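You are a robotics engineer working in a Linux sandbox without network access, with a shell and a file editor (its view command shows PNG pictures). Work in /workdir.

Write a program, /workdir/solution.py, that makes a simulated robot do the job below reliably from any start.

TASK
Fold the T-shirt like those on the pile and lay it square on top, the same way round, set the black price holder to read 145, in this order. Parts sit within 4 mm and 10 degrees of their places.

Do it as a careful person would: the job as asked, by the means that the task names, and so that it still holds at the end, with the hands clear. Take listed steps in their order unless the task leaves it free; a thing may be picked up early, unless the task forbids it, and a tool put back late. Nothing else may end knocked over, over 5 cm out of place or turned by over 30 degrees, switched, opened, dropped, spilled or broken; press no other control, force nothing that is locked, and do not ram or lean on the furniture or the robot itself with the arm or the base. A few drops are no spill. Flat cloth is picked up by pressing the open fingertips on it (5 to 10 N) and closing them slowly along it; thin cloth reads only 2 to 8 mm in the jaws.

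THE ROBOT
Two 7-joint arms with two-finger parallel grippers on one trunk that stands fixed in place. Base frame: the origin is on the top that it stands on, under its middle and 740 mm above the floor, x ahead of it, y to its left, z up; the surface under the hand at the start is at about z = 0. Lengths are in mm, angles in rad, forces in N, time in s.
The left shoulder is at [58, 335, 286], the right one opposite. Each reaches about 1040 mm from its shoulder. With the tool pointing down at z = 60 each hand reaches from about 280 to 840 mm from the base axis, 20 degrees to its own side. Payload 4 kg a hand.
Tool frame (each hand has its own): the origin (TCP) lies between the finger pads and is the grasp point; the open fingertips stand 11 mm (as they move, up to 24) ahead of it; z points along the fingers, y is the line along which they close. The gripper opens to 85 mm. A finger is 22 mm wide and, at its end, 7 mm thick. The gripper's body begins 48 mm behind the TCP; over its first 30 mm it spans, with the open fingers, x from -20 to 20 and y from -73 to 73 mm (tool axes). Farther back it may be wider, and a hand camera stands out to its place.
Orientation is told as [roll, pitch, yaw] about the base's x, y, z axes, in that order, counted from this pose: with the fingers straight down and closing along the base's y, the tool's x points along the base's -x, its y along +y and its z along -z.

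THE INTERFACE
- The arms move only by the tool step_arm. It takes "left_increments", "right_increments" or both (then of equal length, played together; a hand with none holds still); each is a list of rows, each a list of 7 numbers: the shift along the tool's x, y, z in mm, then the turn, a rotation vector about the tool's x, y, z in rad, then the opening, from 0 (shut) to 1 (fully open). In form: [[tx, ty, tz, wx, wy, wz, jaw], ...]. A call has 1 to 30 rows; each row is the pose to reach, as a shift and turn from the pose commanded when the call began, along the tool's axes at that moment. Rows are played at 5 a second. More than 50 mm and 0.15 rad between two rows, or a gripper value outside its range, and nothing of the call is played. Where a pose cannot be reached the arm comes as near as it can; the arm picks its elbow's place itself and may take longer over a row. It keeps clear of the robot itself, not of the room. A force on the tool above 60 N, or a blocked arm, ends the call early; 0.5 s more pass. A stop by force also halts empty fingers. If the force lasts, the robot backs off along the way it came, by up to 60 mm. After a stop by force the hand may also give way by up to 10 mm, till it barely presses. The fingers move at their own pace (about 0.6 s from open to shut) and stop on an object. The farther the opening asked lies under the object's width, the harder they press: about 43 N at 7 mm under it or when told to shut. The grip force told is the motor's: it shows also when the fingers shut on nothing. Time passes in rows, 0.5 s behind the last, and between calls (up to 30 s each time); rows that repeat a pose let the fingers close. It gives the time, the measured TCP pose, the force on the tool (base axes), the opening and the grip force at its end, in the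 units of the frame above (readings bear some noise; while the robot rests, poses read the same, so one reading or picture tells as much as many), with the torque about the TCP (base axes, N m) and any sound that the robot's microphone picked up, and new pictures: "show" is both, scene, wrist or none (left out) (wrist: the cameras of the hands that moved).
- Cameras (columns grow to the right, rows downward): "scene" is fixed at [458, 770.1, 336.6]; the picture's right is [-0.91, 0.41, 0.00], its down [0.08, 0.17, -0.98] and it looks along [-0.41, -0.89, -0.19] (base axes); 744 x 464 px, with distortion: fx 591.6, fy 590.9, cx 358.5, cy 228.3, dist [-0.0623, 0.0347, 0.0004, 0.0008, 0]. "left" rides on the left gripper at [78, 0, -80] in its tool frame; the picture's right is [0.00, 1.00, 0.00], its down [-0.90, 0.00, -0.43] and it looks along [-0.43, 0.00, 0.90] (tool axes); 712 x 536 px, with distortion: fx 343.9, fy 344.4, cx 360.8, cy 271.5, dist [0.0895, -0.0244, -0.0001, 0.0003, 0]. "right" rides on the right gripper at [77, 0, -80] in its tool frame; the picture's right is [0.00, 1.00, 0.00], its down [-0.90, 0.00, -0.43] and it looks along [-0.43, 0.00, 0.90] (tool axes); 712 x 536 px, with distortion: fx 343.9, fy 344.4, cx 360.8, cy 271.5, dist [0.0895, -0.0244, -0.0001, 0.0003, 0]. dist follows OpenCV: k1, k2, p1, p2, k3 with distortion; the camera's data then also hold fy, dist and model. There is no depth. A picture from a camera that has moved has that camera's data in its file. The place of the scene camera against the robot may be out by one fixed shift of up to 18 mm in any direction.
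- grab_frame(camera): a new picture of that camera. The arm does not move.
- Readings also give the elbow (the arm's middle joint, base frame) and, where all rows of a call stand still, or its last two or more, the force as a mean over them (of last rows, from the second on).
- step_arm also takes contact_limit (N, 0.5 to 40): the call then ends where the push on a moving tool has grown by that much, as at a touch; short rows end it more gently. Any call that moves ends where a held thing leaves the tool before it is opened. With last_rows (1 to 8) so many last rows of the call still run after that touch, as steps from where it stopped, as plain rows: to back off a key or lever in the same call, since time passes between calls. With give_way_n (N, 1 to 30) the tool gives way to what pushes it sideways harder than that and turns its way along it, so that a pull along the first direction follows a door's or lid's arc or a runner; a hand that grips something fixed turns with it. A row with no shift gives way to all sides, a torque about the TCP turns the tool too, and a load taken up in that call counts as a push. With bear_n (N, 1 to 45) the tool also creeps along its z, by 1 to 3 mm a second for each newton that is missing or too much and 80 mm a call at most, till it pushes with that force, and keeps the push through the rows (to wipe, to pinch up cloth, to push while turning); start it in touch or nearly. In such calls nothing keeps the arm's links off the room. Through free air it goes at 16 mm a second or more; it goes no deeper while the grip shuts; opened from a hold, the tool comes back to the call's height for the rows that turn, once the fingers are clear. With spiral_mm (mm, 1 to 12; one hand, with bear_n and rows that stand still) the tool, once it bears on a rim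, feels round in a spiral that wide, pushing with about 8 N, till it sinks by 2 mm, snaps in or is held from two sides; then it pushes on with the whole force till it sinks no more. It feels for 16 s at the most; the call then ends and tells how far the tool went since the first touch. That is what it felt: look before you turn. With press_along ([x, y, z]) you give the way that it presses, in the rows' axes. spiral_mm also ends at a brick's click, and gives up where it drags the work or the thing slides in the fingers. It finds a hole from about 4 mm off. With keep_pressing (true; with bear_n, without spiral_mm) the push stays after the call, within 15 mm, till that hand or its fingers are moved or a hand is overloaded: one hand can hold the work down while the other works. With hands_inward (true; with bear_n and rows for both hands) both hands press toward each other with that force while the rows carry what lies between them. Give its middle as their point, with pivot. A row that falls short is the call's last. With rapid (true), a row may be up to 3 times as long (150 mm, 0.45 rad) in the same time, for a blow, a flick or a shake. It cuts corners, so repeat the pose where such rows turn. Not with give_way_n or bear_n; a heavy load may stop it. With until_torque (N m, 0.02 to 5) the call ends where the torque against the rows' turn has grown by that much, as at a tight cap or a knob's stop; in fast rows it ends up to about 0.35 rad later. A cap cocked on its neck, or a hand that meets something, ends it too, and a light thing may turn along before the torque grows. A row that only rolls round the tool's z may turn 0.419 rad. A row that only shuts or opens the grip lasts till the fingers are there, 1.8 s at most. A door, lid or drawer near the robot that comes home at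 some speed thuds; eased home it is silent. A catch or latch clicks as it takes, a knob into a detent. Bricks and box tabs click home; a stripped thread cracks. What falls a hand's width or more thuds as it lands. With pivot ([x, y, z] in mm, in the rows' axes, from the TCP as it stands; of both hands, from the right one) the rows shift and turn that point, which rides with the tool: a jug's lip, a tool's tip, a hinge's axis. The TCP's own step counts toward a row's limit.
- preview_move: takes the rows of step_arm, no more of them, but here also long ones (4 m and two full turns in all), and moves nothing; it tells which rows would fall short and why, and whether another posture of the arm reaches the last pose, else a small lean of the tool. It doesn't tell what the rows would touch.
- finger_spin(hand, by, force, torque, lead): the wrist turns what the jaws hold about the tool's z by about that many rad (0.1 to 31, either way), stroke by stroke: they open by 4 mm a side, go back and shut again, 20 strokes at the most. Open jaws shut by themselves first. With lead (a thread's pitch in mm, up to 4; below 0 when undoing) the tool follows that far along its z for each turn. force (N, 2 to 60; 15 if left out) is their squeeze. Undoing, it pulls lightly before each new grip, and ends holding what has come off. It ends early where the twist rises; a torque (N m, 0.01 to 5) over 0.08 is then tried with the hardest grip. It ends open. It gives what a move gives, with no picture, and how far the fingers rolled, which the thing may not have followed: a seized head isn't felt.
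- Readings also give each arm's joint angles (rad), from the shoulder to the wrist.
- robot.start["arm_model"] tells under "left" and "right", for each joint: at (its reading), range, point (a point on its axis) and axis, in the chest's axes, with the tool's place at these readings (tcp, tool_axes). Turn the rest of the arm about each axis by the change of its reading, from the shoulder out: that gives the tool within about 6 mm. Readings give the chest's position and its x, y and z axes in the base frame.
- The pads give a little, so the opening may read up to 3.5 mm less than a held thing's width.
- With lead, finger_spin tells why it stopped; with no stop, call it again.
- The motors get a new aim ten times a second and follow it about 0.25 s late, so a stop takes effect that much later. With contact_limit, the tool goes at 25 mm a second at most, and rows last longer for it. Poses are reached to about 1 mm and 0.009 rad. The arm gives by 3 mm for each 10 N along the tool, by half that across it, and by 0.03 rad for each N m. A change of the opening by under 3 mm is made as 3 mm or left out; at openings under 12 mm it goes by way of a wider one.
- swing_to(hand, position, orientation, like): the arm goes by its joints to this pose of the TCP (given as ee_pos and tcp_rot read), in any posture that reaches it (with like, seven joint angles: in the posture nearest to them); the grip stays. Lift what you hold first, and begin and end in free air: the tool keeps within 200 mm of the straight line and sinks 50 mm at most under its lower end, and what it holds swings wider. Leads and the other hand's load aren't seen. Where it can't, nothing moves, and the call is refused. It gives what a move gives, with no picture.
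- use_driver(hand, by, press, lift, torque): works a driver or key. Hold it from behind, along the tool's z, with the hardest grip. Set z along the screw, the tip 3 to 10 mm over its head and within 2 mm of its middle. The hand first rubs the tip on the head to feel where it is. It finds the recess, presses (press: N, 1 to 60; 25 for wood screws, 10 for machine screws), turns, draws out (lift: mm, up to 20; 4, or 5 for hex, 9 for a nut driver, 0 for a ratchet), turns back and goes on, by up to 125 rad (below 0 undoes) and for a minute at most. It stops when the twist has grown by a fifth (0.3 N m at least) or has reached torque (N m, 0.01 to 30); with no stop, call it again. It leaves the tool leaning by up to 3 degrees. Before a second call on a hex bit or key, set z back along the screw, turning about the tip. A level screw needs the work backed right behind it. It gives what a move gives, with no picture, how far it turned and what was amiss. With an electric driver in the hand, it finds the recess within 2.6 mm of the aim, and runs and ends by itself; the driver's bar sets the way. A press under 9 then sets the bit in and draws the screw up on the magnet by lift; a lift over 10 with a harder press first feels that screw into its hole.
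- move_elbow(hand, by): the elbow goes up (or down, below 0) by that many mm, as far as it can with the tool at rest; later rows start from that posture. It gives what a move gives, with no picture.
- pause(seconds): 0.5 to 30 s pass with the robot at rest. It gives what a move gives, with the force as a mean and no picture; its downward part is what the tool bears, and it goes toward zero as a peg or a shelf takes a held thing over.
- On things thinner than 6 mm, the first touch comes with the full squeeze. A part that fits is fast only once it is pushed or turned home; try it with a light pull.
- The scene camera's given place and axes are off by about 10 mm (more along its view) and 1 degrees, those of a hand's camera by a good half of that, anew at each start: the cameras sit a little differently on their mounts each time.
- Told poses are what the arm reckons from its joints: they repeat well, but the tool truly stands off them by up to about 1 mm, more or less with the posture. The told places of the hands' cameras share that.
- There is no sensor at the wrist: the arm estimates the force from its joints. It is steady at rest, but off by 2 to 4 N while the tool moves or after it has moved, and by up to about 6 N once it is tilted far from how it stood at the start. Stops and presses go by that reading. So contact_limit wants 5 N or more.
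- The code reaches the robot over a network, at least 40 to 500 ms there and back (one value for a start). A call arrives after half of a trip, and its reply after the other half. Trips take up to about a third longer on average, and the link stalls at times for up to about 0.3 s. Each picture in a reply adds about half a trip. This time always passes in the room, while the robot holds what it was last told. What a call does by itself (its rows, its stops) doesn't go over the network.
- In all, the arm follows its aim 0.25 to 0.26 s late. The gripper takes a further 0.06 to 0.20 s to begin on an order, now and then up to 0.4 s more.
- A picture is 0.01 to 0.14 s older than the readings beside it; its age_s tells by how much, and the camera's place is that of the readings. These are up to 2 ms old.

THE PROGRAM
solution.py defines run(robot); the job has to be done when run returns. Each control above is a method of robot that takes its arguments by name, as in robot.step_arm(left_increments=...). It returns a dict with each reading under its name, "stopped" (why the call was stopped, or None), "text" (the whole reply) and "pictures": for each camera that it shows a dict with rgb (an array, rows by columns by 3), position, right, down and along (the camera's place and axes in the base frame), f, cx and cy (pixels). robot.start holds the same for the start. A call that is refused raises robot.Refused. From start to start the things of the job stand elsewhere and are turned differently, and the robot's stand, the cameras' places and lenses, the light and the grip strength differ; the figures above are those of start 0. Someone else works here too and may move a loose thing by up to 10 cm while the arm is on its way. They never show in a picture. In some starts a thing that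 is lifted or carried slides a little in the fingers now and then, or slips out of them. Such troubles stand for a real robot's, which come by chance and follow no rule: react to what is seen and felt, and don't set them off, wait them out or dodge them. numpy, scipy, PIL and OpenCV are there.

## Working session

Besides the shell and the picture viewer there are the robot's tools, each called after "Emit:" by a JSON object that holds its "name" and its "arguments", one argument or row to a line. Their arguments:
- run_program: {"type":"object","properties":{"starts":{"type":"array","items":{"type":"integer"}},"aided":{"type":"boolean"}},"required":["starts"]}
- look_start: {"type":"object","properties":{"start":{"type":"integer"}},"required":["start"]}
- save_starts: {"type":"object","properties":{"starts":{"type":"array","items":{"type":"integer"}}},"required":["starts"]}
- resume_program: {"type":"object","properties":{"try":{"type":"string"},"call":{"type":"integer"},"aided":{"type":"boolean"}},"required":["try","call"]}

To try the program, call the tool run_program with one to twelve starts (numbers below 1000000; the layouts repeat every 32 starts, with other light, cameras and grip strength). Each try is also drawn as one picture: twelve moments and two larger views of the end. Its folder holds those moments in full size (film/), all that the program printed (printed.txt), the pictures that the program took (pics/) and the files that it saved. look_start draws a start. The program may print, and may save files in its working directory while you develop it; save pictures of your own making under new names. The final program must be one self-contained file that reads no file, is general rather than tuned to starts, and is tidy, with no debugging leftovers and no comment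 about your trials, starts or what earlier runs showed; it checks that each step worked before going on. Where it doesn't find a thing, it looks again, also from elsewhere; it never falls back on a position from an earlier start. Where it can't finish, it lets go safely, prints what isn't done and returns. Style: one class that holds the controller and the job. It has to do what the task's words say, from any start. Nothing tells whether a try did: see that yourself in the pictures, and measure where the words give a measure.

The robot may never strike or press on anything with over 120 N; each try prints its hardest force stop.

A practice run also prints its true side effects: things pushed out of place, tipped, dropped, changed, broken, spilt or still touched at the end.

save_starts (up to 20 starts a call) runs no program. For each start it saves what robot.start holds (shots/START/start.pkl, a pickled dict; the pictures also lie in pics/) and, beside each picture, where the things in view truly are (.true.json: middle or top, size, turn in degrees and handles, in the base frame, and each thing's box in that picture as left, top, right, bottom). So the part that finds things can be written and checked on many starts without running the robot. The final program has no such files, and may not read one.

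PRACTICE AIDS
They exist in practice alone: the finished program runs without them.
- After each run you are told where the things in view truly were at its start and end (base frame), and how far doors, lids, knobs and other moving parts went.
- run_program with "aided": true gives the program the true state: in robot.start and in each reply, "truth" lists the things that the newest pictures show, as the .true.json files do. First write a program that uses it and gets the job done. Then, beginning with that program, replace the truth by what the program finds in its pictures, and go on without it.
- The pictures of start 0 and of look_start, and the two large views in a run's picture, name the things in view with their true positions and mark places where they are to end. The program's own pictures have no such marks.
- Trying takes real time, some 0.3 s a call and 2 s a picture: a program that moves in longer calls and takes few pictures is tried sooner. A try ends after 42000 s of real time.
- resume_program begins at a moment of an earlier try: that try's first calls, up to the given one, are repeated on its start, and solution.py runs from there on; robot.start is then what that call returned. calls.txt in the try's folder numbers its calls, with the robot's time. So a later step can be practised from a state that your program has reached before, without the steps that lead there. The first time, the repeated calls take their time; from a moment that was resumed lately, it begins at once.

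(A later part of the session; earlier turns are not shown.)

Emit:
{"name": "run_program", "arguments": {
  "starts": [224,227,245,230,233,236],
  "aided": true
}}

```text
start 224: the program ran to its end; ended at 892 s after 419 calls; force stops 0; side effects: none; picture: runs/049_start224/film.png
truly, at the start (base frame, mm): blue t-shirt middle [204.0, -200.0, 35.0], its own corners (two of the hem, then the upper outer ends) [[248.0, -207.0, 1.0], [198.0, -227.0, 2.0], [88.0, -209.0, 1.0], [244.0, -142.0, 1.0]], the middle of its top edge [175.0, -199.0, 56.0], 18% lying open; price holder middle [205.0, 76.0, 18.0], turned 169.0 degrees; number tile middle [63.0, 117.0, 35.0], turned -91.0 degrees; number tile middle [124.0, 157.0, 35.0], turned -91.0 degrees; number tile middle [64.0, 197.0, 35.0], turned -91.0 degrees; facecloth middle [346.0, 330.0, 24.0], its own corners [[325.0, 398.0, 18.0], [381.0, 343.0, 3.0], [414.0, 380.0, 9.0], [230.0, 263.0, 13.0]], 21% lying open; blue narrow plug middle [627.0, 177.0, 12.0], turned -90.0 degrees; orange round plug middle [629.0, 55.0, 12.0], turned -90.0 degrees; first lead board middle [606.0, 130.0, 3.0], turned -90.0 degrees; green narrow plug middle [627.0, 116.0, 12.0], turned -90.0 degrees
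truly, at the end (base frame, mm): blue t-shirt middle [204.0, -200.0, 35.0], its own corners (two of the hem, then the upper outer ends) [[248.0, -207.0, 1.0], [198.0, -227.0, 2.0], [88.0, -209.0, 1.0], [244.0, -142.0, 1.0]], the middle of its top edge [175.0, -199.0, 56.0], 18% lying open; price holder middle [207.0, 75.0, 18.0], turned 170.0 degrees; number tile middle [11.0, 108.0, 6.0], turned 150.0 degrees; number tile middle [208.0, 75.0, 46.0], turned -10.0 degrees; number tile middle [255.0, 66.0, 45.0], turned -11.0 degrees; folded t-shirt middle [215.0, -550.0, 58.0], turned -103.0 degrees; facecloth middle [346.0, 330.0, 24.0], its own corners [[325.0, 398.0, 18.0], [381.0, 343.0, 3.0], [414.0, 380.0, 9.0], [230.0, 263.0, 13.0]], 21% lying open; folded t-shirt middle [212.0, -549.0, 37.0], turned -103.0 degrees; folded t-shirt middle [218.0, -559.0, 16.0], turned -104.0 degrees; yellow lead middle [567.0, -501.0, 9.0]; red lead middle [567.0, -562.0, 9.0]; shirt board middle [216.0, -552.0, 3.0], turned -103.0 degrees; white lead middle [567.0, -622.0, 9.0]; yellow round plug middle [629.0, -518.0, 12.0], turned -90.0 degrees; second lead board middle [606.0, -565.0, 3.0], turned -90.0 degrees; red narrow plug middle [627.0, -579.0, 12.0], turned -90.0 degrees

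start 227: the program ran to its end; ended at 898 s after 419 calls; force stops 0; side effects: none; picture: runs/049_start227/film.png
truly, at the start (base frame, mm): blue t-shirt middle [204.0, -200.0, 35.0], its own corners (two of the hem, then the upper outer ends) [[248.0, -207.0, 1.0], [198.0, -227.0, 2.0], [88.0, -209.0, 1.0], [244.0, -142.0, 1.0]], the middle of its top edge [175.0, -199.0, 56.0], 18% lying open; price holder middle [239.0, 92.0, 17.0], turned 84.0 degrees; number tile middle [88.0, 109.0, 35.0], turned -83.0 degrees; number tile middle [143.0, 155.0, 35.0], turned -83.0 degrees; number tile middle [78.0, 188.0, 35.0], turned -83.0 degrees; facecloth middle [346.0, 330.0, 24.0], its own corners [[325.0, 398.0, 18.0], [381.0, 343.0, 3.0], [414.0, 380.0, 9.0], [230.0, 263.0, 13.0]], 21% lying open; number board middle [158.0, 157.0, 8.0], turned -83.0 degrees
truly, at the end (base frame, mm): blue t-shirt middle [204.0, -200.0, 35.0], its own corners (two of the hem, then the upper outer ends) [[248.0, -207.0, 1.0], [198.0, -227.0, 2.0], [88.0, -209.0, 1.0], [244.0, -142.0, 1.0]], the middle of its top edge [175.0, -199.0, 56.0], 18% lying open; price holder middle [239.0, 85.0, 17.0], turned 84.0 degrees; number tile middle [187.0, 140.0, 9.0], turned -105.0 degrees; number tile middle [238.0, 83.0, 45.0], turned -96.0 degrees; number tile middle [234.0, 37.0, 43.0], turned -96.0 degrees; facecloth middle [346.0, 330.0, 24.0], its own corners [[325.0, 398.0, 18.0], [381.0, 343.0, 3.0], [414.0, 380.0, 9.0], [230.0, 263.0, 13.0]], 21% lying open; yellow lead middle [567.0, -501.0, 9.0]; folded t-shirt middle [143.0, -536.0, 58.0], turned -112.0 degrees; red lead middle [567.0, -562.0, 9.0]; folded t-shirt middle [140.0, -535.0, 37.0],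 turned -111.0 degrees; white lead middle [567.0, -622.0, 9.0]; yellow round plug middle [629.0, -518.0, 12.0], turned -90.0 degrees; second lead board middle [606.0, -565.0, 3.0], turned -90.0 degrees; folded t-shirt middle [144.0, -540.0, 16.0], turned -113.0 degrees; red narrow plug middle [627.0, -579.0, 12.0], turned -90.0 degrees; shirt board middle [144.0, -538.0, 3.0], turned -112.0 degrees

start 245: the program ran to its end; ended at 494 s after 210 calls; force stops 0; side effects: none; picture: runs/049_start245/film.png
truly, at the start (base frame, mm): blue t-shirt middle [204.0, -200.0, 35.0], its own corners (two of the hem, then the upper outer ends) [[248.0, -207.0, 1.0], [198.0, -227.0, 2.0], [88.0, -209.0, 1.0], [244.0, -142.0, 1.0]], the middle of its top edge [175.0, -199.0, 56.0], 18% lying open; price holder middle [216.0, 141.0, 18.0], turned 139.0 degrees; number tile middle [65.0, 116.0, 35.0], turned -88.0 degrees; number tile middle [124.0, 157.0, 35.0], turned -88.0 degrees; number tile middle [63.0, 195.0, 35.0], turned -88.0 degrees; facecloth middle [346.0, 330.0, 24.0], its own corners [[325.0, 398.0, 18.0], [381.0, 343.0, 3.0], [414.0, 380.0, 9.0], [230.0, 263.0, 13.0]], 21% lying open; orange round plug middle [629.0, 55.0, 12.0], turned -90.0 degrees; first lead board middle [606.0, 130.0, 3.0], turned -90.0 degrees; green narrow plug middle [627.0, 116.0, 12.0], turned -90.0 degrees; number board middle [139.0, 158.0, 8.0], turned -88.0 degrees; blue narrow plug middle [627.0, 177.0, 12.0], turned -90.0 degrees
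truly, at the end (base frame, mm): blue t-shirt middle [204.0, -200.0, 35.0], its own corners (two of the hem, then the upper outer ends) [[248.0, -207.0, 1.0], [198.0, -227.0, 2.0], [88.0, -209.0, 1.0], [244.0, -142.0, 1.0]], the middle of its top edge [175.0, -199.0, 56.0], 18% lying open; price holder middle [225.0, 143.0, 18.0], turned 141.0 degrees; number tile middle [192.0, 175.0, 47.0], turned -39.0 degrees; number tile middle [229.0, 145.0, 46.0], turned -39.0 degrees; number tile middle [264.0, 113.0, 44.0], turned -40.0 degrees; facecloth middle [346.0, 330.0, 24.0], its own corners [[325.0, 398.0, 18.0], [381.0, 343.0, 3.0], [414.0, 380.0, 9.0], [230.0, 263.0, 13.0]], 21% lying open; yellow lead middle [567.0, -501.0, 9.0]; red lead middle [567.0, -562.0, 9.0]; folded t-shirt middle [124.0, -544.0, 58.0], turned -101.0 degrees; white lead middle [567.0, -622.0, 9.0]; yellow round plug middle [629.0, -518.0, 12.0], turned -90.0 degrees; second lead board middle [606.0, -565.0, 3.0], turned -90.0 degrees; folded t-shirt middle [120.0, -542.0, 37.0], turned -100.0 degrees; red narrow plug middle [627.0, -579.0, 12.0], turned -90.0 degrees; folded t-shirt middle [126.0, -554.0, 16.0], turned -102.0 degrees; brown duster middle [306.0, -747.0, 12.0], its own corners [[270.0, -687.0, 3.0], [261.0, -704.0, 5.0], [242.0, -706.0, 3.0], [258.0, -692.0, 20.0]], 30% lying open

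start 230: the program ran to its end; ended at 316 s after 167 calls; force stops 0; side effects: none; picture: runs/049_start230/film.png
truly, at the start (base frame, mm): blue t-shirt middle [300.0, -197.0, 32.0], its own corners (two of the hem, then the upper outer ends) [[304.0, -276.0, 1.0], [295.0, -204.0, 1.0], [398.0, -148.0, 1.0], [223.0, -252.0, 1.0]], the middle of its top edge [322.0, -113.0, 5.0], 20% lying open; price holder middle [271.0, -472.0, 18.0], turned 170.0 degrees; number tile middle [406.0, -508.0, 35.0], turned 83.0 degrees; number tile middle [342.0, -541.0, 35.0], turned 83.0 degrees; number tile middle [397.0, -588.0, 35.0], turned 83.0 degrees; number board middle [327.0, -540.0, 8.0], turned 83.0 degrees; folded t-shirt middle [334.0, 129.0, 58.0], turned 63.0 degrees; folded t-shirt middle [337.0, 126.0, 37.0], turned 64.0 degrees; folded t-shirt middle [334.0, 130.0, 16.0], turned 62.0 degrees; shirt board middle [334.0, 130.0, 3.0], turned 63.0 degrees
truly, at the end (base frame, mm): blue t-shirt middle [300.0, -197.0, 32.0], its own corners (two of the hem, then the upper outer ends) [[304.0, -276.0, 1.0], [295.0, -204.0, 1.0], [398.0, -148.0, 1.0], [223.0, -252.0, 1.0]], the middle of its top edge [322.0, -113.0, 5.0], 20% lying open; price holder middle [273.0, -470.0, 18.0], turned 170.0 degrees; number tile middle [320.0, -478.0, 47.0], turned 170.0 degrees; number tile middle [272.0, -469.0, 46.0], turned 169.0 degrees; number tile middle [227.0, -461.0, 45.0], turned 171.0 degrees; number board middle [328.0, -540.0, 8.0], turned 83.0 degrees; brown duster middle [194.0, 347.0, 12.0], its own corners [[230.0, 287.0, 3.0], [239.0, 304.0, 5.0], [258.0, 306.0, 3.0], [242.0, 292.0, 20.0]], 30% lying open

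start 233: the program ran to its end; ended at 306 s after 167 calls; force stops 0; side effects: none; picture: runs/049_start233/film.png
truly, at the start (base frame, mm): blue t-shirt middle [300.0, -197.0, 32.0], its own corners (two of the hem, then the upper outer ends) [[304.0, -276.0, 1.0], [295.0, -204.0, 1.0], [398.0, -148.0, 1.0], [223.0, -252.0, 1.0]], the middle of its top edge [322.0, -113.0, 5.0], 20% lying open; price holder middle [283.0, -528.0, 17.0], turned -147.0 degrees; number tile middle [463.0, -514.0, 35.0], turned 87.0 degrees; number tile middle [401.0, -551.0, 35.0], turned 87.0 degrees; number tile middle [459.0, -594.0, 35.0], turned 87.0 degrees; number board middle [386.0, -550.0, 8.0], turned 87.0 degrees; folded t-shirt middle [383.0, 67.0, 58.0], turned 108.0 degrees; folded t-shirt middle [387.0, 68.0, 37.0], turned 109.0 degrees; shirt board middle [382.0, 68.0, 3.0], turned 108.0 degrees; facecloth middle [154.0, -730.0, 24.0], its own corners [[175.0, -798.0, 18.0], [119.0, -743.0, 3.0], [86.0, -780.0, 9.0], [270.0, -663.0, 13.0]], 21% lying open
truly, at the end (base frame, mm): blue t-shirt middle [300.0, -197.0, 32.0], its own corners (two of the hem, then the upper outer ends) [[304.0, -276.0, 1.0], [295.0, -204.0, 1.0], [398.0, -148.0, 1.0], [223.0, -252.0, 1.0]], the middle of its top edge [322.0, -113.0, 5.0], 20% lying open; price holder middle [284.0, -526.0, 17.0], turned -147.0 degrees; number tile middle [241.0, -549.0, 43.0], turned 33.0 degrees; number tile middle [280.0, -524.0, 45.0], turned 33.0 degrees; number tile middle [321.0, -500.0, 47.0], turned 33.0 degrees; number board middle [387.0, -549.0, 8.0], turned 86.0 degrees; brown duster middle [194.0, 347.0, 12.0], its own corners [[230.0, 287.0, 3.0],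 [239.0, 304.0, 5.0], [258.0, 306.0, 3.0], [242.0, 292.0, 20.0]], 30% lying open

start 236: the program ran to its end; ended at 273 s after 145 calls; force stops 0; side effects: none; picture: runs/049_start236/film.png
truly, at the start (base frame, mm): blue t-shirt middle [296.0, -200.0, 35.0], its own corners (two of the hem, then the upper outer ends) [[252.0, -193.0, 1.0], [302.0, -173.0, 2.0], [411.0, -191.0, 1.0], [256.0, -258.0, 1.0]], the middle of its top edge [325.0, -201.0, 56.0], 18% lying open; price holder middle [282.0, -480.0, 17.0], turned -76.0 degrees; number tile middle [449.0, -521.0, 35.0], turned 93.0 degrees; number tile middle [390.0, -564.0, 35.0], turned 93.0 degrees; number tile middle [452.0, -601.0, 35.0], turned 93.0 degrees; number board middle [375.0, -565.0, 8.0], turned 93.0 degrees; folded t-shirt middle [313.0, 69.0, 58.0], turned 73.0 degrees; facecloth middle [154.0, -730.0, 24.0], its own corners [[175.0, -798.0, 18.0], [119.0, -743.0, 3.0], [85.0, -780.0, 9.0], [270.0, -663.0, 13.0]], 21% lying open; folded t-shirt middle [316.0, 67.0, 37.0], turned 74.0 degrees; folded t-shirt middle [311.0, 76.0, 16.0], turned 72.0 degrees; shirt board middle [312.0, 71.0, 3.0], turned 73.0 degrees
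truly, at the end (base frame, mm): blue t-shirt middle [296.0, -200.0, 35.0], its own corners (two of the hem, then the upper outer ends) [[252.0, -193.0, 1.0], [302.0, -173.0, 2.0], [411.0, -191.0, 1.0], [256.0, -258.0, 1.0]], the middle of its top edge [325.0, -201.0, 56.0], 18% lying open; price holder middle [282.0, -480.0, 17.0], turned -75.0 degrees; number tile middle [293.0, -524.0, 47.0], turned 105.0 degrees; number tile middle [282.0, -478.0, 45.0], turned 105.0 degrees; number tile middle [269.0, -432.0, 42.0], turned 104.0 degrees; number board middle [375.0, -565.0, 8.0], turned 92.0 degrees; brown duster middle [194.0, 347.0, 12.0], its own corners [[230.0, 286.0, 3.0], [239.0, 303.0, 5.0], [258.0, 306.0, 3.0], [242.0, 292.0, 20.0]], 30% lying open
```

```bash
cd /workdir; grep -v grab runs/049_start224/log.txt | cut -c1-230 | awk '/INHAND|SOUND|HOLDS|HOLDER|TILES|READ|SEATED|PRICE|left the|slip|thud|Not done|swin|stop|touch/' | head -60
```

```text
[3] swin t=15.0 T=10 l[380,200,380][-1.57,0.0,0.0]F[0,1,-2]g85.2  
[20] swin t=49.8 T=68 r[228,74,110][2.96,0.0,0.0]F[-1,0,-1]g85.2  
[25] swin t=59.2 T=76 r[180,82,109][-0.18,0.0,-0.0]F[0,0,-1]g85.2  
HOLDER (array([205.85,  75.61,  32.36,   2.95,  -0.03,  -0.01]), np.float64(0.6273244660350248))
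[37] swin t=86.4 T=102 r[119,157,190][3.13,-0.15,0.0]F[-1,-1,-1]g85.2  
[42] swin t=100.6 T=118 r[145,117,130][-0.01,-0.2,-0.0]F[0,-1,0]g85.2  
READ [(np.float32(0.86), '4', [124.0, 157.0]), (np.float32(0.86), '4', [124.0, 157.0]), (np.float32(0.04), '1', [64.0, 118.0]), (np.float32(0.04), '1', [64.0, 118.0]), (np.float32(0.02), '4', [124.0, 157.0])]
[47] swin t=111.0 T=126 r[-20,115,130][2.14,-0.2,0.0]F[-1,-1,1]g85.2  
READ [(np.float32(0.94), '4', [124.0, 157.0]), (np.float32(0.94), '4', [124.0, 157.0]), (np.float32(0.94), '1', [64.0, 118.0]), (np.float32(0.94), '5', [65.0, 198.0]), (np.float32(0.93), '1', [64.0, 118.0])]
TILES {'5': array([ 64.63, 197.66,  64.7 ,   4.69,   0.  ,  -0.  ]), '1': array([ 63.8 , 117.65,  64.76,   4.71,  -0.  ,  -0.01]), '4': array([124.03, 157.  ,  64.55,   4.69,  -0.  ,  -0.  ])}
HOLDS [[1.79, -3.14, 0.0], [5.07, -3.14, 0.15], [7.48, -3.14, -0.15], [14.63, -3.14, 0.3]]
INHAND [-0.2  0.2 27.8] -11.0 2 6.0
[61] step t=136.6 T=149 r[206,75,49][2.95,0.03,-0.01]F[0,1,3]g6.0 stopped in row 14 (right hand): the force on the tool changed by as much as was asked; the commanded pose now lies on the row's line, as far along as the tool got s
SOUND (0.0, 0.0, array([ 0.14, -0.28,  0.87]))
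[69] swin t=149.6 T=160 r[182,80,111][-0.19,-0.0,-0.0]F[0,0,0]g84.8  
HOLDER (array([206.54,  75.49,  32.84,   6.09,   0.03,   0.02]), np.float64(0.5970085466118366))
[81] swin t=176.6 T=182 r[119,158,189][3.13,-0.15,0.0]F[0,0,-3]g84.8  
[86] swin t=190.6 T=196 r[145,117,130][-0.01,-0.2,-0.0]F[1,-2,-1]g84.8  
READ [(np.float32(0.3), '4', [205.0, 103.0]), (np.float32(0.29), '1', [205.0, 103.0]), (np.float32(0.27), '4', [204.0, 104.0]), (np.float32(0.06), '5', [204.0, 104.0]), (np.float32(0.04), '1', [64.0, 118.0])]
[91] swin t=201.0 T=205 r[-19,115,130][2.14,-0.2,0.0]F[1,-2,0]g84.8  
READ [(np.float32(0.94), '1', [64.0, 118.0]), (np.float32(0.93), '5', [65.0, 198.0]), (np.float32(0.93), '5', [65.0, 198.0]), (np.float32(0.86), '1', [64.0, 117.0]), (np.float32(0.3), '4', [205.0, 103.0])]
TILES {'1': array([ 63.8 , 117.52,  64.65,   4.71,  -0.  ,   0.  ]), '5': array([ 64.71, 197.55,  64.73,   4.69,   0.  ,  -0.  ])}
HOLDS [[1.69, -3.14, 0.0], [8.46, -3.14, -0.15], [10.23, -3.14, 0.15], [24.56, -3.14, -0.3]]
[108] swin t=230.2 T=229 r[183,80,111][-0.19,0.0,0.0]F[0,0,-1]g85.2  
HOLDER (array([206.27,  75.45,  32.58,   6.09,   0.04,   0.02]), np.float64(0.5957871209052829))
[120] swin t=257.0 T=251 r[119,158,190][3.13,-0.15,0.0]F[1,1,0]g85.2  
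READ [(np.float32(0.94), '5', [65.0, 198.0]), (np.float32(0.93), '5', [65.0, 198.0]), (np.float32(0.32), '4', [205.0, 102.0]), (np.float32(0.22), '5', [205.0, 102.0]), (0.0, '5', [205.0, 102.0])]
[132] swin t=284.5 T=276 r[145,196,130][-0.02,-0.2,0.0]F[2,-1,0]g85.2  
READ [(np.float32(0.94), '5', [65.0, 198.0]), (np.float32(0.93), '5', [65.0, 198.0]), (np.float32(0.32), '4', [205.0, 102.0]), (np.float32(0.28), '4', [205.0, 102.0]), (0.0, '5', [205.0, 102.0])]
TILES {'5': array([ 64.58, 197.6 ,  64.92,   4.69,   0.  ,  -0.  ])}
HOLDS [[8.36, -3.14, 0.3], [19.73, -3.14, 0.15], [33.65, -3.14, 0.0], [51.24, -3.14, -0.15]]
INHAND [-2.4  0.6 27. ] -11.0 3 6.0
[145] step t=311.1 T=300 r[253,66,48][2.95,0.34,-0.02]F[0,-2,2]g6.0 stopped in row 14 (right hand): the force on the tool changed by as much as was asked; the commanded pose now lies on the row's line, as far along as the tool got
SOUND (0.0, 0.0, array([-0.54,  0.01,  1.22]))
[149] swin t=317.8 T=306 r[230,71,111][2.95,0.0,-0.0]F[0,-2,0]g84.8  
[154] swin t=327.2 T=313 r[182,80,111][-0.19,0.0,-0.0]F[0,-1,1]g84.8  
HOLDER (array([208.74,  75.1 ,  31.88,   6.1 ,   0.06,   0.  ]), np.float64(0.5655942038389502))
[166] swin t=352.5 T=334 r[119,158,191][3.13,-0.15,0.0]F[0,-1,0]g84.8  
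READ [(np.float32(0.27), '5', [96.0, 158.0]), (np.float32(0.23), '1', [55.0, 36.0]), (np.float32(0.15), '1', [56.0, 36.0]), (np.float32(0.07), '4', [94.0, 157.0]), (np.float32(0.06), '4', [96.0, 158.0])]
[180] swin t=384.2 T=364 r[3,149,128][4.54,-0.0,0.2]F[1,-1,0]g84.8  
READ [(np.float32(0.27), '4', [94.0, 157.0]), (np.float32(0.24), '4', [96.0, 158.0]), (np.float32(0.23), '1', [55.0, 36.0]), (np.float32(0.15), '1', [56.0, 36.0]), (np.float32(0.07), '4', [94.0, 157.0])]
TILES {}
[204] swin t=432.3 T=408 r[185,79,110][-0.18,0.0,0.0]F[1,0,1]g84.8  
HOLDER (array([208.62,  74.98,  32.53,   6.1 ,   0.04,   0.  ]), np.float64(0.5547231172517809))
SEATED {'1': (np.float32(0.022695104), '1'), '4': (np.float32(0.94188166), '4'), '5': (np.float32(0.9422703), '5')}
[221] swin t=473.3 T=441 r[204,50,110][1.39,0.0,0.0]F[1,0,-1]g84.8  
HOLDER (array([208.39,  74.97,  33.19,   6.1 ,   0.04,   0.01]), np.float64(0.5553651408101117))
READ [(np.float32(0.4), '4', [96.0, 158.0]), (np.float32(0.32), '4', [96.0, 158.0]), (np.float32(0.22), '5', [206.0, 103.0]), (np.float32(0.17), '5', [98.0, 154.0]), (np.float32(0.14), '5', [205.0, 103.0])]
[241] swin t=517.4 T=482 r[209,20,129][3.72,-0.2,0.0]F[4,-1,-3]g84.8  
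[245] swin t=528.9 T=490 r[202,20,129][-0.57,-0.2,-0.0]F[-2,0,-1]g84.8  
READ [(np.float32(0.4), '4', [96.0, 158.0]), (np.float32(0.32), '4', [96.0, 158.0]), (np.float32(0.28), '5', [206.0, 103.0]), (np.float32(0.22), '5', [206.0, 103.0]), (np.float32(0.17), '5', [98.0, 154.0])]
TILES {}
[253] swin t=541.7 T=500 r[375,-400,345][-0.6,-0.1,-0.3]F[1,-1,0]g84.8  
[267] swin t=568.8 T=529 r[233,70,112][2.96,0.0,0.0]F[-1,0,0]g84.8  
[272] swin t=578.5 T=536 r[184,79,112][-0.19,0.0,-0.0]F[1,-2,0]g84.8  
HOLDER (array([208.36,  75.05,  32.1 ,   6.1 ,   0.05,   0.  ]), np.float64(0.5571487978324))
SEATED {'1': (np.float32(0.010764398), '5'), '4': (np.float32(0.94062155), '4'), '5': (np.float32(0.9447808), '5')}
[291] swin t=625.2 T=570 r[233,70,111][2.96,0.0,0.0]F[-1,-1,-2]g84.8  
HOLDER (array([207.96,  74.97,  32.05,   2.96,  -0.04,  -0.01]), np.float64(0.5608894264000704))
[299] swin t=644.8 T=585 r[161,158,191][-0.02,-0.15,-0.0]F[0,0,-1]g84.8  
```

```bash
cd /workdir && grep -v grab runs/049_start227/log.txt | cut -c1-230 | awk '/INHAND|SOUND|HOLDS|HOLDER|SEATED|PRICE|left the|slip|thud|Not done|stop|touch/' | head -40
```

```text
HOLDER (array([239.38,  91.6 ,  32.68,   1.46,  -0.04,   0.  ]), np.float64(0.6306493744935026))
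HOLDS [[0.33, -3.14, 0.0], [3.26, -3.14, -0.15], [3.5, -3.14, 0.15], [12.78, -6.28, -0.6]]
INHAND [-1.1  0.2 27.2] -96.0 3 6.0
[52] step t=114.5 T=131 r[239,87,49][1.47,0.04,0.0]F[1,1,1]g6.0 stopped in row 14 (right hand): the force on the tool changed by as much as was asked; the commanded pose now lies on the row's line, as far along as the tool got sto
SOUND (0.0, 0.0, array([-0.09, -0.28,  0.12]))
HOLDER (array([239.34,  88.31,  33.01,   4.61,   0.05,  -0.01]), np.float64(0.5844135886617665))
HOLDS [[0.31, -3.14, 0.0], [3.25, -3.14, -0.15], [6.22, -3.14, -0.3], [8.15, -3.14, 0.15]]
INHAND [-0.3 -0.1 47.5] -96.0 3 6.0
[88] step t=183.8 T=194 r[245,130,81][1.46,0.05,0.0]F[-1,1,-2]g0.0 stopped in row 5 (right hand): the held thing left the tool; the commanded pose is now the measured one stopped in row 5 (right hand): the held thing left the tool
SOUND (0.0, 0.0, array([-0.58,  0.54, 29.73]))
SOUND (0, 7, array([ 0.64,  6.5 , -7.82]))
HOLDER (array([239.23,  88.2 ,  32.81,   4.61,   0.05,  -0.01]), np.float64(0.5876293151917374))
HOLDS [[7.92, -3.14, 0.15], [21.82, -3.14, 0.0], [25.17, -3.14, 0.3], [39.71, -3.14, -0.15]]
INHAND [-1.1  0.1 30.3] -96.0 2 6.0
[134] step t=282.8 T=280 r[234,37,60][1.47,0.2,0.01]F[1,0,0]g6.0 stopped in row 11 (right hand): the force on the tool changed by as much as was asked; the commanded pose now lies on the row's line, as far along as the tool got st
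SOUND (0.0, 0.0, array([-1.73, -0.19, 13.28]))
[136] step t=285.9 T=284 r[241,33,64][1.46,0.19,0.01]F[2,1,2]g6.0 stopped in row 6 (right hand): the force on the tool changed by as much as was asked; the commanded pose now lies on the row's line, as far along as the tool got st
SOUND (0, 7, array([ 1.17,  7.38, 17.24]))
[138] step t=290.1 T=288 r[234,36,50][1.47,0.2,0.01]F[1,2,0]g6.0 stopped in row 12 (right hand): the force on the tool changed by as much as was asked; the commanded pose now lies on the row's line, as far along as the tool got st
SOUND (0, 0, array([ 0.01, -0.28,  3.26]))
HOLDER (array([239.23,  84.54,  31.56,   4.6 ,   0.07,  -0.02]), np.float64(0.5572806091281431))
HOLDER (array([239.3 ,  84.36,  33.21,   4.6 ,   0.06,  -0.03]), np.float64(0.5193718040525633))
SEATED {'1': (np.float32(-0.04053921), '5'), '4': (np.float32(0.9455715), '4'), '5': (np.float32(0.94006634), '5')}
HOLDER (array([240.04,  85.1 ,  34.13,   4.61,   0.04,  -0.05]), np.float64(0.5076592746446911))
HOLDER (array([239.18,  84.67,  31.76,   4.6 ,   0.06,  -0.02]), np.float64(0.534704194276795))
SEATED {'1': (np.float32(-0.033899814), '5'), '4': (np.float32(0.9466458), '4'), '5': (np.float32(0.92040634), '5')}
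HOLDER (array([239.37,  85.01,  32.48,   4.61,   0.05,  -0.02]), np.float64(0.5335950193287333))
HOLDER (array([239.25,  84.77,  33.41,   4.61,   0.05,  -0.02]), np.float64(0.5438428432393381))
SEATED {'1': (np.float32(-0.030997902), '5'), '4': (np.float32(0.9492922), '4'), '5': (np.float32(0.9410844), '5')}
HOLDER (array([239.09,  84.72,  32.02,   4.61,   0.06,  -0.02]), np.float64(0.5347945149585784))
HOLDER (array([239.25,  84.97,  33.45,   4.61,   0.04,  -0.02]), np.float64(0.5183480333916444))
SEATED {'1': (np.float32(-0.03342511), '5'), '4': (np.float32(0.9507173), '4'), '5': (np.float32(0.94356126), '5')}
PRICE False 417 808
Not done: the holder does not read 145
```

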